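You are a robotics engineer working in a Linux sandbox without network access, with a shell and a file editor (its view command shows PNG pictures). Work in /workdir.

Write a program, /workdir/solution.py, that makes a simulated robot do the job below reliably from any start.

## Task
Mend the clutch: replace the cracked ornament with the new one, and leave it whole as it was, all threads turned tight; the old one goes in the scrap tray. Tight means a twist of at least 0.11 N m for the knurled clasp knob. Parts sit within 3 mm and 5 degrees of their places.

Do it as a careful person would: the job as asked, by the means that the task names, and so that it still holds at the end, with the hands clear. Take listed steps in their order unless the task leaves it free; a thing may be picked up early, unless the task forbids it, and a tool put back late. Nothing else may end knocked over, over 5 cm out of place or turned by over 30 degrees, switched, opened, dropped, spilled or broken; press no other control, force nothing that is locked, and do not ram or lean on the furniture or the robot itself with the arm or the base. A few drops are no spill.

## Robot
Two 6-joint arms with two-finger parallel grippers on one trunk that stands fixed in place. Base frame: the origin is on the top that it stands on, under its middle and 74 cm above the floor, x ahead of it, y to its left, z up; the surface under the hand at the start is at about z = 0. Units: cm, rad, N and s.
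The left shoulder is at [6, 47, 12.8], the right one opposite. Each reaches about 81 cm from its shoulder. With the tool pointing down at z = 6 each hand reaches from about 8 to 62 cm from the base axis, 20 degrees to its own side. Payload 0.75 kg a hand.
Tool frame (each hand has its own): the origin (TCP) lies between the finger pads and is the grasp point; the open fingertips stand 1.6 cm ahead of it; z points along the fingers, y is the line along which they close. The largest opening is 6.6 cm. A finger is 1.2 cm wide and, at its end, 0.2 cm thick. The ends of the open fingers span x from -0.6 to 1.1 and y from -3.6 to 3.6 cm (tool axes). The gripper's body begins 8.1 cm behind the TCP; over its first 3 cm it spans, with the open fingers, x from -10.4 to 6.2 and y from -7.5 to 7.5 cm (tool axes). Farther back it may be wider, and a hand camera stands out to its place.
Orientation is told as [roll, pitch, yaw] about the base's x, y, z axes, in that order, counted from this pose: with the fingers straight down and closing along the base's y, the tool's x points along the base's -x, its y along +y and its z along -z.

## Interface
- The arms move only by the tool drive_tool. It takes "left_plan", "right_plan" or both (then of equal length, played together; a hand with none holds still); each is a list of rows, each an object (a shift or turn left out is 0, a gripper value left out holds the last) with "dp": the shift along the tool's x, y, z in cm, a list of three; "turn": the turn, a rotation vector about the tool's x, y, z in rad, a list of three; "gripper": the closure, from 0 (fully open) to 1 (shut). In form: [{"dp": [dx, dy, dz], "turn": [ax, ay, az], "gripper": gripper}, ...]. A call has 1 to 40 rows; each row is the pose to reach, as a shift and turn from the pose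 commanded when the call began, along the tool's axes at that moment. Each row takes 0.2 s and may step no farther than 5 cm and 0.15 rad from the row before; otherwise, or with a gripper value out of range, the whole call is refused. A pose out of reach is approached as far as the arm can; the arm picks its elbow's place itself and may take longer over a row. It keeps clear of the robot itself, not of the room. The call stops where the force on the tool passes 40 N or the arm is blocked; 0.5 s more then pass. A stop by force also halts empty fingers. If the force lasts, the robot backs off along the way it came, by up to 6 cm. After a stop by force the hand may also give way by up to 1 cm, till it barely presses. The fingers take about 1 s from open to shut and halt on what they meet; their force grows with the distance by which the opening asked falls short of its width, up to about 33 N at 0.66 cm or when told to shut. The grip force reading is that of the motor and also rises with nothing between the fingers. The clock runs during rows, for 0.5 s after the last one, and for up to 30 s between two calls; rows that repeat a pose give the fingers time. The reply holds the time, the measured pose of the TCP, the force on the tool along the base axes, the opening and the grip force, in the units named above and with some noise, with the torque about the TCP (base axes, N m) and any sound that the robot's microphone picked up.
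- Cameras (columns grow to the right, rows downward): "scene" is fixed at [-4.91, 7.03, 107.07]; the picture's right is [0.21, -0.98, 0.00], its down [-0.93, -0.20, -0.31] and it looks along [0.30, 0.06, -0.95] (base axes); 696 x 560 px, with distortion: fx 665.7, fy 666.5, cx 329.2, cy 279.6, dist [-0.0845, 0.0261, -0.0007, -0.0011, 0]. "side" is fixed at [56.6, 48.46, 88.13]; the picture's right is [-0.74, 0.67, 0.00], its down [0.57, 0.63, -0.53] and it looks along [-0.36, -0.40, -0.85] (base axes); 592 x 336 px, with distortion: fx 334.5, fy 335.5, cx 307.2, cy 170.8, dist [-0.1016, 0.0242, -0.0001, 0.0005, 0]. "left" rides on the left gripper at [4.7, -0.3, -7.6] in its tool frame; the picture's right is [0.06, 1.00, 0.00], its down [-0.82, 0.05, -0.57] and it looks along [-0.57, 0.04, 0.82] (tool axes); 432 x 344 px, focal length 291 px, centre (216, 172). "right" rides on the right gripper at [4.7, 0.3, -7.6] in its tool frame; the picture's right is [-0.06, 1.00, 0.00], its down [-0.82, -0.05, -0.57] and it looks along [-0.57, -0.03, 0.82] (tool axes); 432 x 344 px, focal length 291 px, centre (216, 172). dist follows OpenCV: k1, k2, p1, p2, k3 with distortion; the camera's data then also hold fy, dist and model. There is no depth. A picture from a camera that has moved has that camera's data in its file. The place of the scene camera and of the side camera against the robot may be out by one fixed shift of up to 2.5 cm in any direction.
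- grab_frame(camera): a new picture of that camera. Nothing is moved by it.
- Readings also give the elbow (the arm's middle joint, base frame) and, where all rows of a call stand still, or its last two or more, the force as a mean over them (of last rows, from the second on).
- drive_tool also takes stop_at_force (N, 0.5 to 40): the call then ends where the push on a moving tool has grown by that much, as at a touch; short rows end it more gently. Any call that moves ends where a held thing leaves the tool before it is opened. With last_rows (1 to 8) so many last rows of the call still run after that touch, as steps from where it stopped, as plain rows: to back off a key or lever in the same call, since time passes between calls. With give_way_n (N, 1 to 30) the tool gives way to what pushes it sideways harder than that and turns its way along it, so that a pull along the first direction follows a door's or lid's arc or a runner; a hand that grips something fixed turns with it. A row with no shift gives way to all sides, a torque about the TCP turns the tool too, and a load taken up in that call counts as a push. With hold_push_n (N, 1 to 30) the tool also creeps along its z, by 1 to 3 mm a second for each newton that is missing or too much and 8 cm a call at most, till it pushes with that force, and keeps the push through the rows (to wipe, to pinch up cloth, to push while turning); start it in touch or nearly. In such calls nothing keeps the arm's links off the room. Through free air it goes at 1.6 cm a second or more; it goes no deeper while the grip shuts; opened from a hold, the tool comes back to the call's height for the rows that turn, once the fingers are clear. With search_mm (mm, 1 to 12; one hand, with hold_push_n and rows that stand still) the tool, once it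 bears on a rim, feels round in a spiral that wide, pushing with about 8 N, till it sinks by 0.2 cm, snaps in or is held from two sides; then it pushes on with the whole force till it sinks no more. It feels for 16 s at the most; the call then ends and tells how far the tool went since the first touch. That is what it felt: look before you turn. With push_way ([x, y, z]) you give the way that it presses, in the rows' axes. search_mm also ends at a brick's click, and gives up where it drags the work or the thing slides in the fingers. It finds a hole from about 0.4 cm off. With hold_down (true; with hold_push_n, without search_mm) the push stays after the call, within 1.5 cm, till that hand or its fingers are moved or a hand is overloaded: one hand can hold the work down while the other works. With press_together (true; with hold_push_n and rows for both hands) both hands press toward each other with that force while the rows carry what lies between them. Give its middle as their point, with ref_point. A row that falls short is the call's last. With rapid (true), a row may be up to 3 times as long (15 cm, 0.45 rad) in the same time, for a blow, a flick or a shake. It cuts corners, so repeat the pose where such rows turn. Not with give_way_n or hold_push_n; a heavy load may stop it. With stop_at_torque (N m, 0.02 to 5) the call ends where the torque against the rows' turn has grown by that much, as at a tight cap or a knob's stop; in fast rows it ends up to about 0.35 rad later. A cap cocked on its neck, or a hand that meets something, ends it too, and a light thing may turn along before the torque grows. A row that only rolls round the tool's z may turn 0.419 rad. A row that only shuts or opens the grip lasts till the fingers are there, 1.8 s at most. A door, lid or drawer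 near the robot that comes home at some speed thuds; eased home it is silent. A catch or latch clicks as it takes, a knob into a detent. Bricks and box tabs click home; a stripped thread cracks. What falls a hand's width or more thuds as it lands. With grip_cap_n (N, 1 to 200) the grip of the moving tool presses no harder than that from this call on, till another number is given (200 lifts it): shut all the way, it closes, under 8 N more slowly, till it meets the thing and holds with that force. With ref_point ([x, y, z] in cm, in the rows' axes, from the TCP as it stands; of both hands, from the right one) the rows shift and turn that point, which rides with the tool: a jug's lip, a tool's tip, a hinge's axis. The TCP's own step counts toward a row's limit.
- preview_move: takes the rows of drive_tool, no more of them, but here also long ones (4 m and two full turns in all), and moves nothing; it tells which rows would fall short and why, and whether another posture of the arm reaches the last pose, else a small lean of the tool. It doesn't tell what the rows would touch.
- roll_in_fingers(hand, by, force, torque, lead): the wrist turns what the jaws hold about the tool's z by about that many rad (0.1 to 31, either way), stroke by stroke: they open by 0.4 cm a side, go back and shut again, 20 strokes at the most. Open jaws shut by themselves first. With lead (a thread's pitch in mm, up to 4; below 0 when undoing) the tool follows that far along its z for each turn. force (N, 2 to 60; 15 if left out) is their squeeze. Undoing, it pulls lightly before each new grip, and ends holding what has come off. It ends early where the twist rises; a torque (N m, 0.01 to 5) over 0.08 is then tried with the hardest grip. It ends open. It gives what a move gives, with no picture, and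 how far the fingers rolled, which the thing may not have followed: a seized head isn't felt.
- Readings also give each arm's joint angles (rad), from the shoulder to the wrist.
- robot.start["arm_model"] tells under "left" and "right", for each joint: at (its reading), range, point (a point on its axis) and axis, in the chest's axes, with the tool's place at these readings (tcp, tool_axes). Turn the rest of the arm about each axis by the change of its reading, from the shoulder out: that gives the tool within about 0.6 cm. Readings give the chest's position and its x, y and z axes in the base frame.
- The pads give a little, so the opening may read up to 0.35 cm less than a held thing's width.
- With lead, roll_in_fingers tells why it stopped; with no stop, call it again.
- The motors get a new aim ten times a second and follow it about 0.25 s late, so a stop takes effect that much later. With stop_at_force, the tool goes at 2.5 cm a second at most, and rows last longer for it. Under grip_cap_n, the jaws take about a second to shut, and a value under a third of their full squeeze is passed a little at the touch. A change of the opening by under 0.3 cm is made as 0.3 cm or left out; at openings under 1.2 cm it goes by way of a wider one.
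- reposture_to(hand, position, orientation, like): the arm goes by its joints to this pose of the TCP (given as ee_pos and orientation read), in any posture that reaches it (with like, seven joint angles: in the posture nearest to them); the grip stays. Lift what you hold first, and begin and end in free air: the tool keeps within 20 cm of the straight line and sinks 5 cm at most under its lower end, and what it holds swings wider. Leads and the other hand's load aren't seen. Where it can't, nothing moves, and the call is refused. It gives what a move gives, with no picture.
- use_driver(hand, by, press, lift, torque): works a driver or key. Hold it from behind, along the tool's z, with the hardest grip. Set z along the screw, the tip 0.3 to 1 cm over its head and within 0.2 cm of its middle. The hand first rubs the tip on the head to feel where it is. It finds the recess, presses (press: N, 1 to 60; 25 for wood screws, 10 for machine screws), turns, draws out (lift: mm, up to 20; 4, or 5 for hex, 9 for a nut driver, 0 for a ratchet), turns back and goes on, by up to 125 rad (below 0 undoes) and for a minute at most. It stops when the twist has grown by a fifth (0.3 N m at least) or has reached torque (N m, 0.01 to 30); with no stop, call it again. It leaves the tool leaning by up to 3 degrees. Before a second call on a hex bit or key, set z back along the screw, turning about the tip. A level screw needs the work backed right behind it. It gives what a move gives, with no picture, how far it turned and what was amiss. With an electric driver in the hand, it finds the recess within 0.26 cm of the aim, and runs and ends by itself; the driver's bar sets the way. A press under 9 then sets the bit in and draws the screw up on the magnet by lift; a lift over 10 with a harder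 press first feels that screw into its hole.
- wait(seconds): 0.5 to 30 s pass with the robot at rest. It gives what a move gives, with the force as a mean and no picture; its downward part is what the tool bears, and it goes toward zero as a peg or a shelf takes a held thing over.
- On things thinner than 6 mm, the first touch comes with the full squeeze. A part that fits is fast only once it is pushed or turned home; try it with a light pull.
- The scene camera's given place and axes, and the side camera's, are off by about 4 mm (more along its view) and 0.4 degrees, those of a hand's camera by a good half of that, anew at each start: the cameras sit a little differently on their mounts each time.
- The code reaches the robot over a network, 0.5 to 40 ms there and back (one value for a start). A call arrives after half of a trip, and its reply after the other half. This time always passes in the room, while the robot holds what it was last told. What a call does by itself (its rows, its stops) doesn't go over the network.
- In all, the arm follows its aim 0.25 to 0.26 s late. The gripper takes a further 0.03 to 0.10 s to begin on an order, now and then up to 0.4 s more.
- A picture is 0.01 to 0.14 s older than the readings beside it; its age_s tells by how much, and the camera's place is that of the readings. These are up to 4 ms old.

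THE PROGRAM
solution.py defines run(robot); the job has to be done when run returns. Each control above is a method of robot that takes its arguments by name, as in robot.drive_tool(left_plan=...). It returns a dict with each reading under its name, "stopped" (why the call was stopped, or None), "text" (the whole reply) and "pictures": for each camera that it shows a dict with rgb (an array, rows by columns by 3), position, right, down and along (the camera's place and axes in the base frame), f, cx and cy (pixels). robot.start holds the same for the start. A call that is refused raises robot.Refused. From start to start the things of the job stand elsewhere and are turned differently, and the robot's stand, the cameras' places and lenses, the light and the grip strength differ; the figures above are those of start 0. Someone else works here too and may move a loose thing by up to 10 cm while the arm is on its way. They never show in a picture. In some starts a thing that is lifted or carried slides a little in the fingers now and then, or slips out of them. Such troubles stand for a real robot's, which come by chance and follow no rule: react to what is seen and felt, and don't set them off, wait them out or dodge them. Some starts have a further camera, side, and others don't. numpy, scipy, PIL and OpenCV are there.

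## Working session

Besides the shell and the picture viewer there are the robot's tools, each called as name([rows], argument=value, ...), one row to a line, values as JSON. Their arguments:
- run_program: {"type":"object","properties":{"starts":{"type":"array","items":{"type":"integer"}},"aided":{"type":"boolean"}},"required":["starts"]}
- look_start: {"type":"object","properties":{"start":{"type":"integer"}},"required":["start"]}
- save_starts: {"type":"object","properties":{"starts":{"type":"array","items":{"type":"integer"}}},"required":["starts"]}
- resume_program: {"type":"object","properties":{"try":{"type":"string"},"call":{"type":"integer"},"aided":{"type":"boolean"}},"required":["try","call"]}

Start 0 reads:
time: 0.0
left_ee_pos: [34.33, 39.67, 28.44]
left_orientation: [0.002, 0.016, 0.0]
left_contact_force: [-0.3, 0.6, -0.6]
left_moment: [0.01, -0.01, -0.03]
left_opening: 6.6
left_grasp_force: 0.1
left_joint angles: [0.253, -0.195, 0.0, 1.597, 0.002, 1.756, 0.253]
left_elbow: [6.0, 47.0, 43.39]
right_ee_pos: [30.03, -46.99, 32.38]
right_orientation: [-0.002, 0.017, -0.003]
right_contact_force: [0.9, -0.3, 0.3]
right_moment: [0.03, 0.0, -0.02]
right_opening: 6.6
right_grasp_force: 0.0
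right_joint angles: [0.002, -0.332, 0.0, 1.59, -0.002, 1.902, 0.005]
right_elbow: [1.8, -47.01, 43.1]
chest position: [0.01, -0.02, 12.81]
chest axes: [[1.0, 0.0, 0.0], [0.0, 1.0, 0.0], [0.0, 0.0, 1.0]]
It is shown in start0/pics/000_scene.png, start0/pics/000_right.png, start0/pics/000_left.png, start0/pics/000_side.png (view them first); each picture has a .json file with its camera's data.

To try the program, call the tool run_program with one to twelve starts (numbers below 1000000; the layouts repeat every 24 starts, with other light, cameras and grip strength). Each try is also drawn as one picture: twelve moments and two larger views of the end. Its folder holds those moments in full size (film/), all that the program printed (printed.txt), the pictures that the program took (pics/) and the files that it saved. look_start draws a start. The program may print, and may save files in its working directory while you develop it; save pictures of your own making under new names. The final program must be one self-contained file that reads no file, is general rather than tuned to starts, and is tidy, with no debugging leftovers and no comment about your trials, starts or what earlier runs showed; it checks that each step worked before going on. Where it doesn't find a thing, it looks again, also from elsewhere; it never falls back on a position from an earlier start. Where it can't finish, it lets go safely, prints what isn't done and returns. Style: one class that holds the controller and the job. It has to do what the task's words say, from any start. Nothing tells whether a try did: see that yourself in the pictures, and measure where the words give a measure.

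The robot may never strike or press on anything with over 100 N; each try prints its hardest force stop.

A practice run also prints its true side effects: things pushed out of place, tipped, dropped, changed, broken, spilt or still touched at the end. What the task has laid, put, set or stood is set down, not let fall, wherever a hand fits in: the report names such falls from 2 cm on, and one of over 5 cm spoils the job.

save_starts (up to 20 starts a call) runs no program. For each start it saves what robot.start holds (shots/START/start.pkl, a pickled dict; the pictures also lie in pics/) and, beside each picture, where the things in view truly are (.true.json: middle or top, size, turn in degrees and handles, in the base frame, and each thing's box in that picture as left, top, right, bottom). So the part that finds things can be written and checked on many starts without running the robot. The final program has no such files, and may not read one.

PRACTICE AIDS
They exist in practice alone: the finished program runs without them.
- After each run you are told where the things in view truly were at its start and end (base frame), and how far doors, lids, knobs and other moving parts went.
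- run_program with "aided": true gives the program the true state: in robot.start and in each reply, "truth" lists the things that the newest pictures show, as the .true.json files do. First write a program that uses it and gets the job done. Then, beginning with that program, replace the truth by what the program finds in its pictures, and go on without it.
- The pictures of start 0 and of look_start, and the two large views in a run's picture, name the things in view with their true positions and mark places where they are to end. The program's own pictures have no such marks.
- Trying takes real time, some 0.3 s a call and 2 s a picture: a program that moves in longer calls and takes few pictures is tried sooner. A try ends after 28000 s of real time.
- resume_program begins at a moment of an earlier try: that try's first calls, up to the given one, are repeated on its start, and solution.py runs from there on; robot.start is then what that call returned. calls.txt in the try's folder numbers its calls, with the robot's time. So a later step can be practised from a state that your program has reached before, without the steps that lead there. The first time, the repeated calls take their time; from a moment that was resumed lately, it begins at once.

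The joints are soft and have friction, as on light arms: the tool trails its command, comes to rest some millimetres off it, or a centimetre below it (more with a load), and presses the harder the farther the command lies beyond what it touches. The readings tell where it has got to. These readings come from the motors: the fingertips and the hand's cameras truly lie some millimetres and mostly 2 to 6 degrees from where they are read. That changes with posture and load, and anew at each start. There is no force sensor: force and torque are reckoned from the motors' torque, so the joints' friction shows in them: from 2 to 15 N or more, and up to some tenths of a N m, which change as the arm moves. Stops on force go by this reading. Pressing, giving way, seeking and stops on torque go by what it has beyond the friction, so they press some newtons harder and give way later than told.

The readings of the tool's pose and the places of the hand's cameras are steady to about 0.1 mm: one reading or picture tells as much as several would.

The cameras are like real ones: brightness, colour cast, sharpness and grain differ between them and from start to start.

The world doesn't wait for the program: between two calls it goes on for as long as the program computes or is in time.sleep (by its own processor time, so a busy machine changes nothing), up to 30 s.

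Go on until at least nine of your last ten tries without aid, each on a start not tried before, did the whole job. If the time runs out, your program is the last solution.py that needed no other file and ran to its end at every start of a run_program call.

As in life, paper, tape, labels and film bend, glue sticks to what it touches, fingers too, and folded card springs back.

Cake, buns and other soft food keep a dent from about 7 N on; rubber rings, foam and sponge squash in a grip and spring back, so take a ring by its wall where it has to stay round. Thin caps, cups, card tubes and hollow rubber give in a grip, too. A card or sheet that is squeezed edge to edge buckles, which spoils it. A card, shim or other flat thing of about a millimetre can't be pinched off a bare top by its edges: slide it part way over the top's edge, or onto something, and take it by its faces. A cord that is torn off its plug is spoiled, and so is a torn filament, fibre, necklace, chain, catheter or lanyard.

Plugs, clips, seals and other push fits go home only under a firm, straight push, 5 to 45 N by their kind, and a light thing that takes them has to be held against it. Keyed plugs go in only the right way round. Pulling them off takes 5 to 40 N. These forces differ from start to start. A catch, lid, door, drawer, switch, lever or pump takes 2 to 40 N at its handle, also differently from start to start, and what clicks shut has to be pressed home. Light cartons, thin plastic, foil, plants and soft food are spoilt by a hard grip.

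```bash
cd /workdir; ls -laR . | head -60; for f in start0/pics/*.json; do echo $f; cat $f; echo; done; nproc; free -g; python3 -c "import cv2, scipy, numpy; print(cv2.__version__, scipy.__version__, numpy.__version__)"; pip list 2>/dev/null
```

```text
.:
total 16
drwxr-xr-x  4 agent agent 4096 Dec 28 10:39 .
drwxr-xr-x 22 root  root  4096 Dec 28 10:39 ..
drwxr-xr-x  2 agent agent 4096 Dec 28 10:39 pics
drwxr-xr-x  3 agent agent 4096 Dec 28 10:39 start0

./pics:
total 8
drwxr-xr-x 2 agent agent 4096 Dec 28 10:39 .
drwxr-xr-x 4 agent agent 4096 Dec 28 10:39 ..

./start0:
total 12
drwxr-xr-x 3 agent agent 4096 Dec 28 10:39 .
drwxr-xr-x 4 agent agent 4096 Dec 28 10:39 ..
drwxr-xr-x 2 agent agent 4096 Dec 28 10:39 pics

./start0/pics:
total 1200
drwxr-xr-x 2 agent agent   4096 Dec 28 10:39 .
drwxr-xr-x 3 agent agent   4096 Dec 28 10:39 ..
-rw-r--r-- 1 agent agent    193 Jan  1  1970 000_left.json
-rw-r--r-- 1 agent agent 176002 Jan  1  1970 000_left.png
-rw-r--r-- 1 agent agent    197 Jan  1  1970 000_right.json
-rw-r--r-- 1 agent agent 196689 Jan  1  1970 000_right.png
-rw-r--r-- 1 agent agent    274 Jan  1  1970 000_scene.json
-rw-r--r-- 1 agent agent 504197 Jan  1  1970 000_scene.png
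-rw-r--r-- 1 agent agent    272 Jan  1  1970 000_side.json
-rw-r--r-- 1 agent agent 317999 Jan  1  1970 000_side.png
start0/pics/000_left.json
{"position": [29.7, 39.33, 36.23], "right": [-0.0602, 0.9982, 0.003], "down": [0.8259, 0.0481, 0.5616], "along": [0.5604, 0.0363, -0.8274], "f": 291.3, "cx": 216.0, "cy": 172.0, "age_s": 0.025}
start0/pics/000_right.json
{"position": [25.45, -46.69, 40.06], "right": [0.0638, 0.998, -0.0031], "down": [0.8268, -0.0511, 0.5601], "along": [0.5588, -0.0384, -0.8284], "f": 291.3, "cx": 216.0, "cy": 172.0, "age_s": 0.035}
start0/pics/000_scene.json
{"position": [-4.91, 7.03, 107.07], "right": [0.2052, -0.9787, 0.0], "down": [-0.9308, -0.1952, -0.309], "along": [0.3024, 0.0634, -0.9511], "f": 665.7, "cx": 329.2, "cy": 279.6, "fy": 666.5, "dist": [-0.0845, 0.0261, -0.0007, -0.0011, 0], "model": "radial", "age_s": 0.102}
start0/pics/000_side.json
{"position": [56.6, 48.46, 88.13], "right": [-0.741, 0.6715, 0.0], "down": [0.5678, 0.6266, -0.5339], "along": [-0.3585, -0.3956, -0.8456], "f": 334.5, "cx": 307.2, "cy": 170.8, "fy": 335.5, "dist": [-0.1016, 0.0242, -0.0001, 0.0005, 0], "model": "radial", "age_s": 0.106}
2
               total        used        free      shared  buff/cache   available
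Mem:               3           0           3           0           0           3
Swap:              0           0           0
4.12.0 1.16.1 2.3.5
```

View /workdir/start0/pics/000_scene.png

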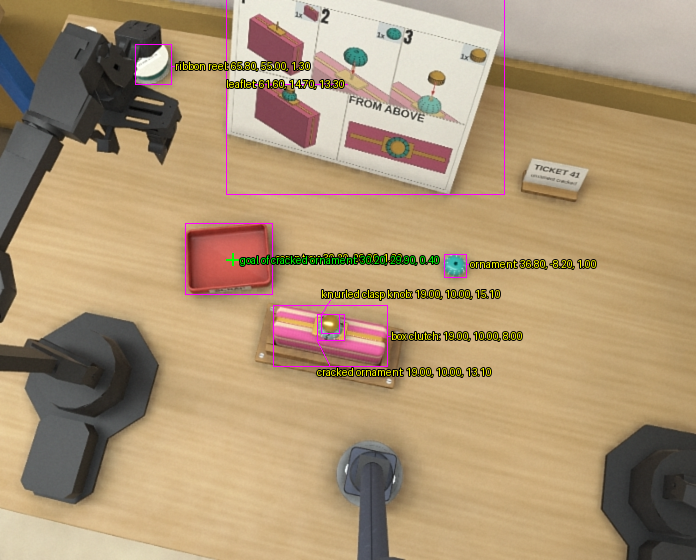

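View /workdir/start0/pics/000_right.png

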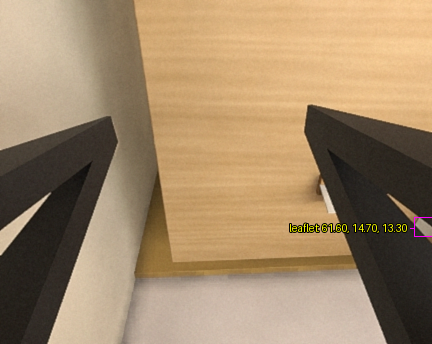

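View /workdir/start0/pics/000_left.png

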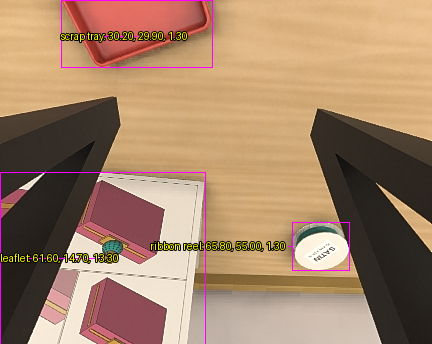

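View /workdir/start0/pics/000_side.png

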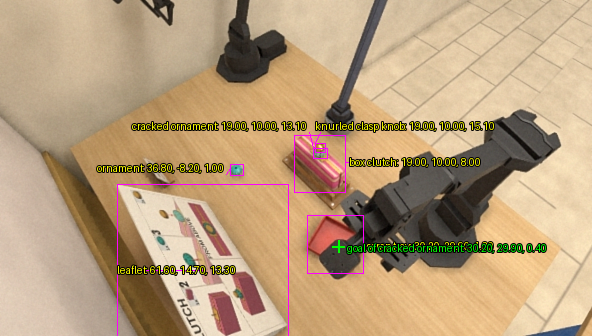

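save_starts(starts=[0,1,2,3,4,5,6,7,8,9,10,11,12,13,14,15,16,17,18,19])

```text
shots/0: start.pkl, pics/000_scene.true.json, pics/000_right.true.json, pics/000_left.true.json, pics/000_side.true.json
shots/1: start.pkl, pics/000_scene.true.json, pics/000_right.true.json, pics/000_left.true.json, pics/000_side.true.json
shots/2: start.pkl, pics/000_scene.true.json, pics/000_right.true.json, pics/000_left.true.json, pics/000_side.true.json
shots/3: start.pkl, pics/000_scene.true.json, pics/000_right.true.json, pics/000_left.true.json, pics/000_side.true.json
shots/4: start.pkl, pics/000_scene.true.json, pics/000_right.true.json, pics/000_left.true.json, pics/000_side.true.json
shots/5: start.pkl, pics/000_scene.true.json, pics/000_right.true.json, pics/000_left.true.json, pics/000_side.true.json
shots/6: start.pkl, pics/000_scene.true.json, pics/000_right.true.json, pics/000_left.true.json, pics/000_side.true.json
shots/7: start.pkl, pics/000_scene.true.json, pics/000_right.true.json, pics/000_left.true.json, pics/000_side.true.json
shots/8: start.pkl, pics/000_scene.true.json, pics/000_right.true.json, pics/000_left.true.json, pics/000_side.true.json
shots/9: start.pkl, pics/000_scene.true.json, pics/000_right.true.json, pics/000_left.true.json, pics/000_side.true.json
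shots/10: start.pkl, pics/000_scene.true.json, pics/000_right.true.json, pics/000_left.true.json, pics/000_side.true.json
shots/11: start.pkl, pics/000_scene.true.json, pics/000_right.true.json, pics/000_left.true.json, pics/000_side.true.json
shots/12: start.pkl, pics/000_scene.true.json, pics/000_right.true.json, pics/000_left.true.json, pics/000_side.true.json
shots/13: start.pkl, pics/000_scene.true.json, pics/000_right.true.json, pics/000_left.true.json, pics/000_side.true.json
shots/14: start.pkl, pics/000_scene.true.json, pics/000_right.true.json, pics/000_left.true.json, pics/000_side.true.json
shots/15: start.pkl, pics/000_scene.true.json, pics/000_right.true.json, pics/000_left.true.json, pics/000_side.true.json
shots/16: start.pkl, pics/000_scene.true.json, pics/000_right.true.json, pics/000_left.true.json, pics/000_side.true.json
shots/17: start.pkl, pics/000_scene.true.json, pics/000_right.true.json, pics/000_left.true.json, pics/000_side.true.json
shots/18: start.pkl, pics/000_scene.true.json, pics/000_right.true.json, pics/000_left.true.json, pics/000_side.true.json
shots/19: start.pkl, pics/000_scene.true.json, pics/000_right.true.json, pics/000_left.true.json, pics/000_side.true.json
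```

save_starts(starts=[20,21,22,23,24,25,26,27,28,29,30,31,32,33,34,35,36,37,38,39])

```text
shots/20: start.pkl, pics/000_scene.true.json, pics/000_right.true.json, pics/000_left.true.json, pics/000_side.true.json
shots/21: start.pkl, pics/000_scene.true.json, pics/000_right.true.json, pics/000_left.true.json, pics/000_side.true.json
shots/22: start.pkl, pics/000_scene.true.json, pics/000_right.true.json, pics/000_left.true.json, pics/000_side.true.json
shots/23: start.pkl, pics/000_scene.true.json, pics/000_right.true.json, pics/000_left.true.json, pics/000_side.true.json
shots/24: start.pkl, pics/000_scene.true.json, pics/000_right.true.json, pics/000_left.true.json, pics/000_side.true.json
shots/25: start.pkl, pics/000_scene.true.json, pics/000_right.true.json, pics/000_left.true.json, pics/000_side.true.json
shots/26: start.pkl, pics/000_scene.true.json, pics/000_right.true.json, pics/000_left.true.json, pics/000_side.true.json
shots/27: start.pkl, pics/000_scene.true.json, pics/000_right.true.json, pics/000_left.true.json, pics/000_side.true.json
shots/28: start.pkl, pics/000_scene.true.json, pics/000_right.true.json, pics/000_left.true.json, pics/000_side.true.json
shots/29: start.pkl, pics/000_scene.true.json, pics/000_right.true.json, pics/000_left.true.json, pics/000_side.true.json
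shots/30: start.pkl, pics/000_scene.true.json, pics/000_right.true.json, pics/000_left.true.json, pics/000_side.true.json
shots/31: start.pkl, pics/000_scene.true.json, pics/000_right.true.json, pics/000_left.true.json, pics/000_side.true.json
shots/32: start.pkl, pics/000_scene.true.json, pics/000_right.true.json, pics/000_left.true.json, pics/000_side.true.json
shots/33: start.pkl, pics/000_scene.true.json, pics/000_right.true.json, pics/000_left.true.json, pics/000_side.true.json
shots/34: start.pkl, pics/000_scene.true.json, pics/000_right.true.json, pics/000_left.true.json, pics/000_side.true.json
shots/35: start.pkl, pics/000_scene.true.json, pics/000_right.true.json, pics/000_left.true.json, pics/000_side.true.json
shots/36: start.pkl, pics/000_scene.true.json, pics/000_right.true.json, pics/000_left.true.json, pics/000_side.true.json
shots/37: start.pkl, pics/000_scene.true.json, pics/000_right.true.json, pics/000_left.true.json, pics/000_side.true.json
shots/38: start.pkl, pics/000_scene.true.json, pics/000_right.true.json, pics/000_left.true.json, pics/000_side.true.json
shots/39: start.pkl, pics/000_scene.true.json, pics/000_right.true.json, pics/000_left.true.json, pics/000_side.true.json
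```

```bash
cd /workdir; ls -R shots/0; cat shots/0/pics/000_scene.true.json; echo; python3 -c "
import pickle
s=pickle.load(open('shots/0/start.pkl','rb'))
for k,v in s.items():
    if k=='pictures':
        for c,p in v.items(): print(c,{a:(b if a!='rgb' else b.shape) for a,b in p.items()})
    else: print(k,':',v)
"
```

```text
shots/0:
pics
start.pkl

shots/0/pics:
000_left.json
000_left.png
000_left.true.json
000_right.json
000_right.png
000_right.true.json
000_scene.json
000_scene.png
000_scene.true.json
000_side.json
000_side.png
000_side.true.json
{"time_s": 0.0, "things": [{"name": "ornament", "centre": [36.8, -8.2, 1.0], "size": [3.8, 3.8, 2.0], "yaw": -28.0, "tilt": 0, "foot_top_z": [0.0, 2.0], "box": [444, 254, 466, 277]}, {"name": "knurled clasp knob", "centre": [19.0, 10.0, 15.1], "size": [2.5, 2.5, 2.0], "yaw": -90.0, "tilt": 0, "foot_top_z": [14.1, 16.0], "box": [321, 314, 339, 333]}, {"name": "cracked ornament", "centre": [19.0, 10.0, 13.1], "size": [3.8, 3.8, 2.0], "yaw": -90.0, "tilt": 0, "foot_top_z": [12.1, 14.1], "box": [317, 314, 344, 340]}, {"name": "scrap tray", "top": [30.2, 29.9, 0.4], "size": [12.4, 9.4], "yaw": -72.0}, {"name": "scrap tray", "centre": [30.2, 29.9, 1.3], "size": [14.0, 11.0, 2.5], "yaw": -72.0, "tilt": 0, "foot_top_z": [0.0, 2.5], "box": [185, 223, 272, 294]}, {"name": "box clutch", "centre": [19.0, 10.0, 8.0], "size": [17.0, 4.8, 13.6], "yaw": -90.0, "tilt": 0, "foot_top_z": [1.2, 14.8], "box": [273, 305, 387, 366]}, {"name": "leaflet", "centre": [61.6, 14.7, 13.3], "size": [42.0, 19.3, 26.5], "yaw": -95.0, "tilt": 0, "foot_top_z": [0.0, 26.5], "box": [226, -26, 504, 194]}, {"name": "ribbon reel", "centre": [65.8, 55.0, 1.3], "size": [8.4, 8.4, 2.6], "yaw": -40.0, "tilt": 0, "foot_top_z": [0.0, 2.6], "box": [135, 44, 171, 84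]}]}
stopped : None
text : time: 0.0
left_ee_pos: [34.33, 39.67, 28.44]
left_orientation: [0.002, 0.016, 0.0]
left_contact_force: [-0.3, 0.6, -0.6]
left_moment: [0.01, -0.01, -0.03]
left_opening: 6.6
left_grasp_force: 0.1
left_joint angles: [0.253, -0.195, 0.0, 1.597, 0.002, 1.756, 0.253]
left_elbow: [6.0, 47.0, 43.39]
right_ee_pos: [30.03, -46.99, 32.38]
right_orientation: [-0.002, 0.017, -0.003]
right_contact_force: [0.9, -0.3, 0.3]
right_moment: [0.03, 0.0, -0.02]
right_opening: 6.6
right_grasp_force: 0.0
right_joint angles: [0.002, -0.332, 0.0, 1.59, -0.002, 1.902, 0.005]
right_elbow: [1.8, -47.01, 43.1]
chest position: [0.01, -0.02, 12.81]
chest axes: [[1.0, 0.0, 0.0], [0.0, 1.0, 0.0], [0.0, 0.0, 1.0]]
time : 0.0
left_ee_pos : [34.33, 39.67, 28.44]
left_orientation : [0.002, 0.016, 0.0]
left_contact_force : [-0.3, 0.6, -0.6]
left_moment : [0.01, -0.01, -0.03]
left_opening : 6.6
left_grasp_force : 0.1
left_joint angles : [0.253, -0.195, 0.0, 1.597, 0.002, 1.756, 0.253]
left_elbow : [6.0, 47.0, 43.39]
right_ee_pos : [30.03, -46.99, 32.38]
right_orientation : [-0.002, 0.017, -0.003]
right_contact_force : [0.9, -0.3, 0.3]
right_moment : [0.03, 0.0, -0.02]
right_opening : 6.6
right_grasp_force : 0.0
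right_joint angles : [0.002, -0.332, 0.0, 1.59, -0.002, 1.902, 0.005]
right_elbow : [1.8, -47.01, 43.1]
chest position : [0.01, -0.02, 12.81]
chest axes : [[1.0, 0.0, 0.0], [0.0, 1.0, 0.0], [0.0, 0.0, 1.0]]
scene {'position': array([ -4.91,   7.03, 107.07]), 'right': array([ 0.2052, -0.9787,  0.    ]), 'down': array([-0.9308, -0.1952, -0.309 ]), 'along': array([ 0.3024,  0.0634, -0.9511]), 'f': 665.7, 'cx': 329.2, 'cy': 279.6, 'fy': 666.5, 'dist': array([-0.0845,  0.0261, -0.0007, -0.0011,  0.    ]), 'model': 'radial', 'age_s': 0.102, 'rgb': (560, 696, 3)}
right {'position': array([ 25.45, -46.69,  40.06]), 'right': array([ 0.0638,  0.998 , -0.0031]), 'down': array([ 0.8268, -0.0511,  0.5601]), 'along': array([ 0.5588, -0.0384, -0.8284]), 'f': 291.3, 'cx': 216.0, 'cy': 172.0, 'age_s': 0.035, 'rgb': (344, 432, 3)}
left {'position': array([29.7 , 39.33, 36.23]), 'right': array([-0.0602,  0.9982,  0.003 ]), 'down': array([0.8259, 0.0481, 0.5616]), 'along': array([ 0.5604,  0.0363, -0.8274]), 'f': 291.3, 'cx': 216.0, 'cy': 172.0, 'age_s': 0.025, 'rgb': (344, 432, 3)}
side {'position': array([56.6 , 48.46, 88.13]), 'right': array([-0.741 ,  0.6715,  0.    ]), 'down': array([ 0.5678,  0.6266, -0.5339]), 'along': array([-0.3585, -0.3956, -0.8456]), 'f': 334.5, 'cx': 307.2, 'cy': 170.8, 'fy': 335.5, 'dist': array([-1.016e-01,  2.420e-02, -1.000e-04,  5.000e-04,  0.000e+00]), 'model': 'radial', 'age_s': 0.106, 'rgb': (336, 592, 3)}
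arm_model : {'left': {'at': [0.25237, -0.19495, 0.00017, 1.59715, 0.00192, 1.75667, 0.25255], 'range': [[-3.05433, 3.05433], [-1.81514, 1.22173], [0.0, 0.0], [0.03491, 3.10669], [-3.05433, 3.05433], [-1.8326, 2.19911], [-3.05433, 3.05433]], 'point': [[6.0, 47.0, -4.8], [6.0, 47.0, 0.0], [6.0, 47.0, 0.0], [6.03, 46.99, 30.59], [25.12, 42.07, 33.94], [34.67, 39.61, 35.62], [34.49, 39.63, 25.15]], 'axis': [[0.0, 0.0, -1.0], [0.2498, 0.9683, 0.0], [0.0, 0.0, 0.0], [0.2498, 0.9683, 0.0], [-0.9546, 0.2462, -0.1678], [0.2501, 0.9682, -0.0018], [0.0171, -0.0025, 0.9999]], 'slides': [False, False, False, False, False, False, False], 'tcp': [34.33, 39.66, 15.65], 'tool_axes': [[-0.9999, -0.0006, 0.0163], [-0.0005, 1.0, 0.0026], [-0.0163, 0.0025, -0.9999]]}, 'right': {'at': [0.00227, -0.33231, 0.0, 1.58982, -0.00175, 1.90293, 0.00454], 'range': [[-3.05433, 3.05433], [-1.81514, 1.22173], [0.0, 0.0], [0.03491, 3.10669], [-3.05433, 3.05433], [-1.8326, 2.19911], [-3.05433, 3.05433]], 'point': [[6.0, -47.0, -4.8], [6.0, -47.0, 0.0], [6.0, -47.0, 0.0], [1.84, -47.01, 30.31], [20.87, -46.97, 36.47], [30.38, -46.94, 39.55], [30.19, -46.96, 29.08]], 'axis': [[0.0, 0.0, 1.0], [-0.0023, 1.0, 0.0], [0.0, 0.0, 0.0], [-0.0023, 1.0, 0.0], [0.9513, 0.0022, 0.3082], [-0.0017, 1.0, -0.0017], [-0.0188, -0.0017, -0.9998]], 'slides': [False, False, False, False, False, False, False], 'tcp': [30.02, -46.98, 19.58], 'tool_axes': [[-0.9998, 0.0037, 0.018], [0.0036, 1.0, -0.0018], [-0.018, -0.0017, -0.9998]]}}
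```

```bash
cd /workdir; python3 -c "
import pickle,json
for i in range(40):
    s=pickle.load(open(f'shots/{i}/start.pkl','rb'))
    t=json.load(open(f'shots/{i}/pics/000_scene.true.json'))
    print(i,list(s['pictures']), s['pictures']['scene']['position'], s['pictures']['scene']['rgb'].shape, s['left_ee_pos'], s['right_ee_pos'])
    print(t)
" | head -30
```

```text
0 ['scene', 'right', 'left', 'side'] [ -4.91   7.03 107.07] (560, 696, 3) [34.33, 39.67, 28.44] [30.03, -46.99, 32.38]
{'time_s': 0.0, 'things': [{'name': 'ornament', 'centre': [36.8, -8.2, 1.0], 'size': [3.8, 3.8, 2.0], 'yaw': -28.0, 'tilt': 0, 'foot_top_z': [0.0, 2.0], 'box': [444, 254, 466, 277]}, {'name': 'knurled clasp knob', 'centre': [19.0, 10.0, 15.1], 'size': [2.5, 2.5, 2.0], 'yaw': -90.0, 'tilt': 0, 'foot_top_z': [14.1, 16.0], 'box': [321, 314, 339, 333]}, {'name': 'cracked ornament', 'centre': [19.0, 10.0, 13.1], 'size': [3.8, 3.8, 2.0], 'yaw': -90.0, 'tilt': 0, 'foot_top_z': [12.1, 14.1], 'box': [317, 314, 344, 340]}, {'name': 'scrap tray', 'top': [30.2, 29.9, 0.4], 'size': [12.4, 9.4], 'yaw': -72.0}, {'name': 'scrap tray', 'centre': [30.2, 29.9, 1.3], 'size': [14.0, 11.0, 2.5], 'yaw': -72.0, 'tilt': 0, 'foot_top_z': [0.0, 2.5], 'box': [185, 223, 272, 294]}, {'name': 'box clutch', 'centre': [19.0, 10.0, 8.0], 'size': [17.0, 4.8, 13.6], 'yaw': -90.0, 'tilt': 0, 'foot_top_z': [1.2, 14.8], 'box': [273, 305, 387, 366]}, {'name': 'leaflet', 'centre': [61.6, 14.7, 13.3], 'size': [42.0, 19.3, 26.5], 'yaw': -95.0, 'tilt': 0, 'foot_top_z': [0.0, 26.5], 'box': [226, -26, 504, 194]}, {'name': 'ribbon reel', 'centre': [65.8, 55.0, 1.3], 'size': [8.4, 8.4, 2.6], 'yaw': -40.0, 'tilt': 0, 'foot_top_z': [0.0, 2.6], 'box': [135, 44, 171, 84]}]}
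1 ['scene', 'right', 'left', 'side'] [-13.74  13.41 103.62] (560, 696, 3) [31.24, 27.86, 28.46] [30.06, -46.98, 32.43]
{'time_s': 0.0, 'things': [{'name': 'ornament', 'centre': [25.2, -13.5, 1.0], 'size': [3.8, 3.8, 2.0], 'yaw': -37.0, 'tilt': 0, 'foot_top_z': [0.0, 2.0], 'box': [372, 280, 395, 301]}, {'name': 'knurled clasp knob', 'centre': [14.0, 5.0, 15.1], 'size': [2.5, 2.5, 2.0], 'yaw': -90.0, 'tilt': 0, 'foot_top_z': [14.1, 16.0], 'box': [299, 356, 318, 376]}, {'name': 'cracked ornament', 'centre': [14.0, 5.0, 13.1], 'size': [3.8, 3.8, 2.0], 'yaw': -90.0, 'tilt': 0, 'foot_top_z': [12.1, 14.1], 'box': [295, 357, 322, 384]}, {'name': 'scrap tray', 'top': [22.6, 26.1, 0.4], 'size': [12.4, 9.4], 'yaw': -96.0}, {'name': 'leaflet', 'centre': [47.4, 16.2, 13.3], 'size': [42.0, 19.3, 26.5], 'yaw': -76.0, 'tilt': 0, 'foot_top_z': [0.0, 26.5], 'box': [47, 71, 305, 360]}, {'name': 'scrap tray', 'centre': [22.6, 26.1, 1.3], 'size': [14.0, 11.0, 2.5], 'yaw': -96.0, 'tilt': 0, 'foot_top_z': [0.0, 2.5], 'box': [119, 351, 219, 442]}, {'name': 'box clutch', 'centre': [14.0, 5.0, 8.0], 'size': [17.0, 4.8, 13.6], 'yaw': -90.0, 'tilt': 0, 'foot_top_z': [1.2, 14.8], 'box': [251, 339, 366, 422]}, {'name': 'repair ticket', 'centre': [50.4, -28.0, 3.1], 'size': [10.0, 4.0, 6.1], 'yaw': -90.0, 'tilt': 0, 'foot_top_z': [0.0, 6.1], 'box': [366, 119, 422, 170]}]}
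2 ['scene', 'right', 'left', 'side'] [-14.63  17.64 134.41] (560, 696, 3) [27.99, 21.81, 31.89] [28.16, -5.8, 28.21]
{'time_s': 0.0, 'things': [{'name': 'ornament', 'centre': [40.6, -8.0, 1.0], 'size': [3.8, 3.8, 2.0], 'yaw': 121.0, 'tilt': 0, 'foot_top_z': [0.0, 2.0], 'box': [383, 238, 394, 250]}, {'name': 'knurled clasp knob', 'centre': [29.0, 0.0, 15.1], 'size': [2.5, 2.5, 2.0], 'yaw': -90.0, 'tilt': 0, 'foot_top_z': [14.1, 16.0], 'box': [358, 267, 373, 283]}, {'name': 'cracked ornament', 'centre': [29.0, 0.0, 13.1], 'size': [3.8, 3.8, 2.0], 'yaw': -90.0, 'tilt': 0, 'foot_top_z': [12.1, 14.1], 'box': [355, 271, 376, 290]}, {'name': 'scrap tray', 'top': [28.4, 34.4, 0.4], 'size': [12.4, 9.4], 'yaw': -128.0}, {'name': 'box clutch', 'centre': [29.0, 0.0, 8.0], 'size': [17.0, 4.8, 13.6], 'yaw': -90.0, 'tilt': 0, 'foot_top_z': [1.2, 14.8], 'box': [318, 262, 410, 317]}, {'name': 'scrap tray', 'centre': [28.4, 34.4, 1.3], 'size': [14.0, 11.0, 2.5], 'yaw': -128.0, 'tilt': 0, 'foot_top_z': [0.0, 2.5], 'box': [150, 310, 235, 384]}, {'name': 'leaflet', 'centre': [60.1, -3.4, 13.3], 'size': [42.0, 19.3, 26.5], 'yaw': -75.0, 'tilt': 0, 'foot_top_z': [0.0, 26.5], 'box': [224, 28, 445, 240]}]}
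3 ['scene', 'right', 'left', 'side'] [ 28.84 -13.45 110.61] (560, 696, 3) [31.72, 27.31, 28.36] [30.06, -46.96, 32.43]
{'time_s': 0.0, 'things': [{'name': 'ornament', 'centre': [38.7, 0.4, 1.0], 'size': [3.8, 3.8, 2.0], 'yaw': -6.0, 'tilt': 0, 'foot_top_z': [0.0, 2.0], 'box': [392, 409, 417, 435]}, {'name': 'knurled clasp knob', 'centre': [29.0, 5.0, 15.1], 'size': [2.5, 2.5, 2.0], 'yaw': -90.0, 'tilt': 0, 'foot_top_z': [14.1, 16.0], 'box': [335, 360, 355, 380]}, {'name': 'cracked ornament', 'centre': [29.0, 5.0, 13.1], 'size': [3.8, 3.8, 2.0], 'yaw': -90.0, 'tilt': 0, 'foot_top_z': [12.1, 14.1], 'box': [330, 358, 359, 387]}, {'name': 'scrap tray', 'top': [22.2, 28.2, 0.4], 'size': [12.4, 9.4], 'yaw': -68.0}, {'name': 'scrap tray', 'centre': [22.2, 28.2, 1.3], 'size': [14.0, 11.0, 2.5], 'yaw': -68.0, 'tilt': 0, 'foot_top_z': [0.0, 2.5], 'box': [269, 192, 356, 289]}, {'name': 'box clutch', 'centre': [29.0, 5.0, 8.0], 'size': [17.0, 4.8, 13.6], 'yaw': -90.0, 'tilt': 0, 'foot_top_z': [1.2, 14.8], 'box': [322, 315, 365, 442]}, {'name': 'leaflet', 'centre': [61.2, 11.7, 13.3], 'size': [42.0, 19.3, 26.5], 'yaw': -98.0, 'tilt': 0, 'foot_top_z': [0.0, 26.5], 'box': [469, 174, 670, 512]}]}
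4 ['scene', 'right', 'left', 'side'] [15.44 15.24 98.73] (560, 696, 3) [29.11, 20.16, 28.35] [28.53, -3.96, 28.31]
{'time_s': 0.0, 'things': [{'name': 'ornament', 'centre': [43.3, -4.9, 1.0], 'size': [3.8, 3.8, 2.0], 'yaw': -160.0, 'tilt': 0, 'foot_top_z': [0.0, 2.0], 'box': [406, 159, 429, 181]}, {'name': 'knurled clasp knob', 'centre': [24.0, 5.0, 15.1], 'size': [2.5, 2.5, 2.0], 'yaw': -90.0, 'tilt': 0, 'foot_top_z': [14.1, 16.0], 'box': [383, 269, 401, 287]}, {'name': 'cracked ornament', 'centre': [24.0, 5.0, 13.1], 'size': [3.8, 3.8, 2.0], 'yaw': -90.0, 'tilt': 0, 'foot_top_z': [12.1, 14.1], 'box': [377, 266, 403, 293]}, {'name': 'scrap tray', 'top': [35.0, 27.1, 0.4], 'size': [12.4, 9.4], 'yaw': -70.0}, {'name': 'box clutch', 'centre': [24.0, 5.0, 8.0], 'size': [17.0, 4.8, 13.6], 'yaw': -90.0, 'tilt': 0, 'foot_top_z': [1.2, 14.8], 'box': [332, 257, 446, 309]}, {'name': 'scrap tray', 'centre': [35.0, 27.1, 1.3], 'size': [14.0, 11.0, 2.5], 'yaw': -70.0, 'tilt': 0, 'foot_top_z': [0.0, 2.5], 'box': [253, 251, 294, 277]}, {'name': 'leaflet', 'centre': [64.4, 10.0, 13.3], 'size': [42.0, 19.3, 26.5], 'yaw': -95.0, 'tilt': 0, 'foot_top_z': [0.0, 26.5], 'box': [155, -27, 455, 133]}]}
5 ['scene', 'right', 'left', 'side'] [ -7.71  10.94 142.12] (560, 696, 3) [30.46, 28.8, 34.66] [30.03, -46.98, 32.43]
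{'time_s': 0.0, 'things': [{'name': 'ornament', 'centre': [27.6, -13.5, 1.0], 'size': [3.8, 3.8, 2.0], 'yaw': -17.0, 'tilt': 0, 'foot_top_z': [0.0, 2.0], 'box': [349, 228, 368, 246]}, {'name': 'knurled clasp knob', 'centre': [24.0, 5.0, 15.1], 'size': [2.5, 2.5, 2.0], 'yaw': -90.0, 'tilt': 0, 'foot_top_z': [14.1, 16.0], 'box': [272, 268, 287, 282]}, {'name': 'cracked ornament', 'centre': [24.0, 5.0, 13.1], 'size': [3.8, 3.8, 2.0], 'yaw': -90.0, 'tilt': 0, 'foot_top_z': [12.1, 14.1], 'box': [270, 267, 291, 288]}, {'name': 'scrap tray', 'top': [23.8, 33.3, 0.4], 'size': [12.4, 9.4], 'yaw': -110.0}, {'name': 'scrap tray', 'centre': [23.8, 33.3, 1.3], 'size': [14.0, 11.0, 2.5], 'yaw': -110.0, 'tilt': 0, 'foot_top_z': [0.0, 2.5], 'box': [119, 320, 193, 383]}, {'name': 'box clutch', 'centre': [24.0, 5.0, 8.0], 'size': [17.0, 4.8, 13.6], 'yaw': -90.0, 'tilt': 0, 'foot_top_z': [1.2, 14.8], 'box': [237, 252, 326, 316]}]}
6 ['scene', 'right', 'left', 'side'] [  2.2   14.47 101.53] (560, 696, 3) [26.08, 12.61, 30.63] [26.73, -10.74, 28.23]
{'time_s': 0.0, 'things': [{'name': 'ornament', 'centre': [16.6, -20.5, 1.0], 'size': [3.8, 3.8, 2.0], 'yaw': 36.0, 'tilt': 0, 'foot_top_z': [0.0, 2.0], 'box': [387, 238, 404, 254]}, {'name': 'knurled clasp knob', 'centre': [24.0, 0.0, 15.1], 'size': [2.5, 2.5, 2.0], 'yaw': -90.0, 'tilt': 0, 'foot_top_z': [14.1, 16.0], 'box': [297, 260, 311, 274]}, {'name': 'cracked ornament', 'centre': [24.0, 0.0, 13.1], 'size': [3.8, 3.8, 2.0], 'yaw': -90.0, 'tilt': 0, 'foot_top_z': [12.1, 14.1], 'box': [295, 260, 315, 279]}, {'name': 'scrap tray', 'top': [17.6, 25.8, 0.4], 'size': [12.4, 9.4], 'yaw': -79.0}, {'name': 'box clutch', 'centre': [24.0, 0.0, 8.0], 'size': [17.0, 4.8, 13.6], 'yaw': -90.0, 'tilt': 0, 'foot_top_z': [1.2, 14.8], 'box': [267, 238, 342, 315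]}, {'name': 'scrap tray', 'centre': [17.6, 25.8, 1.3], 'size': [14.0, 11.0, 2.5], 'yaw': -79.0, 'tilt': 0, 'foot_top_z': [0.0, 2.5], 'box': [196, 346, 277, 430]}]}
7 ['scene', 'right', 'left', 'side'] [ 35.06 -17.83 104.17] (560, 696, 3) [30.39, 28.8, 28.43] [29.99, -46.98, 32.38]
{'time_s': 0.0, 'things': [{'name': 'ornament', 'centre': [27.1, 11.7, 1.0], 'size': [3.8, 3.8, 2.0], 'yaw': -75.0, 'tilt': 0, 'foot_top_z': [0.0, 2.0], 'box': [406, 285, 428, 307]}, {'name': 'knurled clasp knob', 'centre': [11.0, 10.0, 15.1], 'size': [2.5, 2.5, 2.0], 'yaw': 90.0, 'tilt': 0, 'foot_top_z': [14.1, 16.0], 'box': [338, 205, 355, 222]}, {'name': 'cracked ornament', 'centre': [11.0, 10.0, 13.1], 'size': [3.8, 3.8, 2.0], 'yaw': 90.0, 'tilt': 0, 'foot_top_z': [12.1, 14.1], 'box': [334, 209, 358, 230]}, {'name': 'scrap tray', 'top': [19.7, -13.3, 0.4], 'size': [12.4, 9.4], 'yaw': 90.0}, {'name': 'box clutch', 'centre': [11.0, 10.0, 8.0], 'size': [17.0, 4.8, 13.6], 'yaw': 90.0, 'tilt': 0, 'foot_top_z': [1.2, 14.8], 'box': [302, 181, 389, 280]}]}
8 ['scene', 'right', 'left', 'side'] [  1.38 -17.14 103.99] (560, 696, 3) [32.27, 14.51, 28.28] [29.75, -19.07, 28.36]
{'time_s': 0.0, 'things': [{'name': 'ornament', 'centre': [20.5, -18.1, 1.0], 'size': [3.8, 3.8, 2.0], 'yaw': 101.0, 'tilt': 0, 'foot_top_z': [0.0, 2.0], 'box': [367, 332, 388, 354]}, {'name': 'knurled clasp knob', 'centre': [29.0, -5.0, 15.1], 'size': [2.5, 2.5, 2.0], 'yaw': -90.0, 'tilt': 0, 'foot_top_z': [14.1, 16.0], 'box': [320, 246, 335, 262]}, {'name': 'cracked ornament', 'centre': [29.0, -5.0, 13.1], 'size': [3.8, 3.8, 2.0], 'yaw': -90.0, 'tilt': 0, 'foot_top_z': [12.1, 14.1], 'box': [317, 247, 340, 268]}, {'name': 'scrap tray', 'top': [40.9, 22.8, 0.4], 'size': [12.4, 9.4], 'yaw': -60.0}, {'name': 'box clutch', 'centre':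 [29.0, -5.0, 8.0], 'size': [17.0, 4.8, 13.6], 'yaw': -90.0, 'tilt': 0, 'foot_top_z': [1.2, 14.8], 'box': [279, 234, 377, 300]}, {'name': 'scrap tray', 'centre': [40.9, 22.8, 1.3], 'size': [14.0, 11.0, 2.5], 'yaw': -60.0, 'tilt': 0, 'foot_top_z': [0.0, 2.5], 'box': [184, 150, 259, 208]}]}
9 ['scene', 'right', 'left', 'side'] [ -1.62  44.25 133.89] (560, 696, 3) [30.0, 18.86, 28.35] [27.86, -7.27, 28.19]
{'time_s': 0.0, 'things': [{'name': 'ornament', 'centre': [18.8, -4.8, 1.0], 'size': [3.8, 3.8, 2.0], 'yaw': 50.0, 'tilt': 0, 'foot_top_z': [0.0, 2.0], 'box': [387, 289, 406, 308]}, {'name': 'knurled clasp knob', 'centre': [29.0, 0.0, 15.1], 'size': [2.5, 2.5, 2.0], 'yaw': -90.0, 'tilt': 0, 'foot_top_z': [14.1, 16.0], 'box': [334, 252, 348, 267]}, {'name': 'cracked ornament', 'centre': [29.0, 0.0, 13.1], 'size': [3.8, 3.8, 2.0], 'yaw': -90.0, 'tilt': 0, 'foot_top_z': [12.1, 14.1], 'box': [331, 257, 352, 274]}, {'name': 'scrap tray', 'top': [38.7, 32.8, 0.4], 'size': [12.4, 9.4], 'yaw': -83.0}, {'name': 'box clutch', 'centre': [29.0, 0.0, 8.0], 'size': [17.0, 4.8, 13.6], 'yaw': -90.0, 'tilt': 0, 'foot_top_z': [1.2, 14.8], 'box': [306, 231, 376, 323]}, {'name': 'scrap tray', 'centre': [38.7, 32.8, 1.3], 'size': [14.0, 11.0, 2.5], 'yaw': -83.0, 'tilt': 0, 'foot_top_z': [0.0, 2.5], 'box': [152, 344, 240, 435]}, {'name': 'leaflet', 'centre': [68.6, 12.5, 13.3], 'size': [42.0, 19.3, 26.5], 'yaw': -86.0, 'tilt': 0, 'foot_top_z': [0.0, 26.5], 'box': [15, 67, 248, 334]}]}
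10 ['scene', 'right', 'left', 'side'] [  5.68 -16.36 110.27] (560, 696, 3) [29.74, 29.52, 31.55] [30.02, -47.04, 32.39]
{'time_s': 0.0, 'things': [{'name': 'ornament', 'centre': [43.3, 0.7, 1.0], 'size': [3.8, 3.8, 2.0], 'yaw': -177.0, 'tilt': 0, 'foot_top_z': [0.0, 2.0], 'box': [342, 272, 360, 290]}, {'name': 'knurled clasp knob', 'centre': [29.0, 10.0, 15.1], 'size': [2.5, 2.5, 2.0], 'yaw': -90.0, 'tilt': 0, 'foot_top_z': [14.1, 16.0], 'box': [268, 286, 281, 300]}, {'name': 'cracked ornament', 'centre': [29.0, 10.0, 13.1], 'size': [3.8, 3.8, 2.0], 'yaw': -90.0, 'tilt': 0, 'foot_top_z': [12.1, 14.1], 'box': [265, 287, 286, 306]}, {'name': 'scrap tray', 'top': [24.4, 36.5, 0.4], 'size': [12.4, 9.4], 'yaw': -84.0}, {'name': 'box clutch', 'centre': [29.0, 10.0, 8.0], 'size': [17.0, 4.8, 13.6], 'yaw': -90.0, 'tilt': 0, 'foot_top_z': [1.2, 14.8], 'box': [237, 271, 318, 340]}, {'name': 'scrap tray', 'centre': [24.4, 36.5, 1.3], 'size': [14.0, 11.0, 2.5], 'yaw': -84.0, 'tilt': 0, 'foot_top_z': [0.0, 2.5], 'box': [130, 238, 208, 306]}, {'name': 'leaflet', 'centre': [63.1, 21.6, 13.3], 'size': [42.0, 19.3, 26.5], 'yaw': -79.0, 'tilt': 0, 'foot_top_z': [0.0, 26.5], 'box': [221, 55, 425, 234]}]}
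11 ['scene', 'right', 'left', 'side'] [ -3.76 -17.4  108.03] (560, 696, 3) [33.01, 29.67, 32.83] [30.05, -46.99, 32.42]
{'time_s': 0.0, 'things': [{'name': 'ornament', 'centre': [30.8, -15.4, 1.0], 'size': [3.8, 3.8, 2.0], 'yaw': -24.0, 'tilt': 0, 'foot_top_z': [0.0, 2.0], 'box': [376, 333, 394, 350]}, {'name': 'knurled clasp knob', 'centre': [29.0, 10.0, 15.1], 'size': [2.5, 2.5, 2.0], 'yaw': -90.0, 'tilt': 0, 'foot_top_z': [14.1, 16.0], 'box': [268, 267, 281, 280]}, {'name': 'cracked ornament', 'centre': [29.0, 10.0, 13.1], 'size': [3.8, 3.8, 2.0], 'yaw': -90.0, 'tilt': 0, 'foot_top_z': [12.1, 14.1], 'box': [266, 269, 285, 287]}, {'name': 'scrap tray', 'top': [24.2, 35.5, 0.4], 'size': [12.4, 9.4], 'yaw': -68.0}, {'name': 'box clutch', 'centre': [29.0, 10.0, 8.0], 'size': [17.0, 4.8, 13.6], 'yaw': -90.0, 'tilt': 0, 'foot_top_z': [1.2, 14.8], 'box': [238, 256, 317, 319]}, {'name': 'scrap tray', 'centre': [24.2, 35.5, 1.3], 'size': [14.0, 11.0, 2.5], 'yaw': -68.0, 'tilt': 0, 'foot_top_z': [0.0, 2.5], 'box': [141, 243, 209, 293]}, {'name': 'leaflet', 'centre': [61.0, 12.1, 13.3], 'size': [42.0, 19.3, 26.5], 'yaw': -92.0, 'tilt': 0, 'foot_top_z': [0.0, 26.5], 'box': [246, 67, 443, 256]}]}
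12 ['scene', 'right', 'left', 'side'] [ 10.6  -26.35  99.3 ] (560, 696, 3) [32.09, 14.88, 28.26] [31.6, -15.83, 28.31]
{'time_s': 0.0, 'things': [{'name': 'ornament', 'centre': [15.7, -19.0, 1.0], 'size': [3.8, 3.8, 2.0], 'yaw': 71.0, 'tilt': 0, 'foot_top_z': [0.0, 2.0], 'box': [322, 393, 347, 418]}, {'name': 'knurled clasp knob', 'centre': [29.0, 0.0, 15.1], 'size': [2.5, 2.5, 2.0], 'yaw': -90.0, 'tilt': 0, 'foot_top_z': [14.1, 16.0], 'box': [346, 227, 364, 246]}, {'name': 'cracked ornament', 'centre': [29.0, 0.0, 13.1], 'size': [3.8, 3.8, 2.0], 'yaw': -90.0, 'tilt': 0, 'foot_top_z': [12.1, 14.1], 'box': [341, 229, 368, 254]}, {'name': 'scrap tray', 'top': [21.6, 22.2, 0.4], 'size': [12.4, 9.4], 'yaw': -93.0}, {'name': 'box clutch', 'centre': [29.0, 0.0, 8.0], 'size': [17.0, 4.8, 13.6], 'yaw': -90.0, 'tilt': 0, 'foot_top_z': [1.2, 14.8], 'box': [316, 196, 392, 313]}, {'name': 'scrap tray', 'centre': [21.6, 22.2, 1.3], 'size': [14.0, 11.0, 2.5], 'yaw': -93.0, 'tilt': 0, 'foot_top_z': [0.0, 2.5], 'box': [211, 133, 297, 224]}, {'name': 'leaflet', 'centre': [66.4, -2.2, 13.3], 'size': [42.0, 19.3, 26.5], 'yaw': -92.0, 'tilt': 0, 'foot_top_z': [0.0, 26.5], 'box': [436, -21, 706, 311]}]}
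13 ['scene', 'right', 'left', 'side'] [-15.1    7.35 141.59] (560, 696, 3) [39.66, 46.81, 27.6] [33.24, -25.37, 28.39]
{'time_s': 0.0, 'things': [{'name': 'ornament', 'centre': [6.4, -16.5, 1.0], 'size': [3.8, 3.8, 2.0], 'yaw': -71.0, 'tilt': 0, 'foot_top_z': [0.0, 2.0], 'box': [449, 338, 468, 357]}, {'name': 'knurled clasp knob', 'centre': [24.0, -10.0, 15.1], 'size': [2.5, 2.5, 2.0], 'yaw': -90.0, 'tilt': 0, 'foot_top_z': [14.1, 16.0], 'box': [428, 234, 443, 249]}, {'name': 'cracked ornament', 'centre': [24.0, -10.0, 13.1], 'size': [3.8, 3.8, 2.0], 'yaw': -90.0, 'tilt': 0, 'foot_top_z': [12.1, 14.1], 'box': [423, 234, 444, 254]}, {'name': 'scrap tray', 'top': [39.6, 17.4, 0.4], 'size': [12.4, 9.4], 'yaw': -72.0}, {'name': 'box clutch', 'centre': [24.0, -10.0, 8.0], 'size': [17.0, 4.8, 13.6], 'yaw': -90.0, 'tilt': 0, 'foot_top_z': [1.2, 14.8], 'box': [385, 234, 477, 270]}, {'name': 'scrap tray', 'centre': [39.6, 17.4, 1.3], 'size': [14.0, 11.0, 2.5], 'yaw': -72.0, 'tilt': 0, 'foot_top_z': [0.0, 2.5], 'box': [255, 152, 333, 218]}, {'name': 'thread spool', 'centre': [72.0, 46.0, 2.8], 'size': [3.4, 3.0, 5.6], 'yaw': -90.0, 'tilt': 0, 'foot_top_z': [0.0, 5.6], 'box': [159, 29, 180, 56]}, {'name': 'repair ticket', 'centre': [60.4, -43.0, 3.1], 'size': [10.0, 4.0, 6.1], 'yaw': -90.0, 'tilt': 0, 'foot_top_z': [0.0, 6.1], 'box': [557, 84, 606, 113]}, {'name': 'leaflet', 'centre': [62.3, -1.1, 13.3], 'size': [42.0, 19.3, 26.5], 'yaw': -92.0, 'tilt': 0, 'foot_top_z': [0.0, 26.5], 'box': [279, -10, 508, 136]}, {'name': 'ribbon reel', 'centre': [70.8, 35.0, 1.3], 'size': [8.4, 8.4, 2.6], 'yaw': -40.0, 'tilt': 0, 'foot_top_z': [0.0, 2.6], 'box': [200, 32, 240, 71]}]}
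14 ['scene', 'right', 'left', 'side'] [ -8.19  27.47 101.81] (560, 696, 3) [32.88, 25.95, 28.41] [28.48, -4.39, 28.14]
{'time_s': 0.0, 'things': [{'name': 'ornament', 'centre': [17.5, -3.0, 1.0], 'size': [3.8, 3.8, 2.0], 'yaw': -149.0, 'tilt': 0, 'foot_top_z': [0.0, 2.0], 'box': [360, 283, 381, 304]}, {'name': 'knurled clasp knob', 'centre': [29.0, 0.0, 15.1], 'size': [2.5, 2.5, 2.0], 'yaw': -90.0, 'tilt': 0, 'foot_top_z': [14.1, 16.0], 'box': [311, 215, 327, 231]}, {'name': 'cracked ornament', 'centre': [29.0, 0.0, 13.1], 'size': [3.8, 3.8, 2.0], 'yaw': -90.0, 'tilt': 0, 'foot_top_z': [12.1, 14.1], 'box': [308, 222, 330, 239]}, {'name': 'scrap tray', 'top': [22.8, 34.3, 0.4], 'size': [12.4, 9.4], 'yaw': -97.0}, {'name': 'box clutch', 'centre': [29.0, 0.0, 8.0], 'size': [17.0, 4.8, 13.6], 'yaw': -90.0, 'tilt': 0, 'foot_top_z': [1.2, 14.8], 'box': [274, 200, 363, 287]}, {'name': 'scrap tray', 'centre': [22.8, 34.3, 1.3], 'size': [14.0, 11.0, 2.5], 'yaw': -97.0, 'tilt': 0, 'foot_top_z': [0.0, 2.5], 'box': [137, 346, 235, 439]}, {'name': 'leaflet', 'centre': [64.4, 3.2, 13.3], 'size': [42.0, 19.3, 26.5], 'yaw': -83.0, 'tilt': 0, 'foot_top_z': [0.0, 26.5], 'box': [56, -21, 310, 239]}]}Traceback (most recent call last):
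  File "<string>", line 7, in <module>
    print(t)
    ~~~~~^^^
BrokenPipeError: [Errno 32] Broken pipe
```

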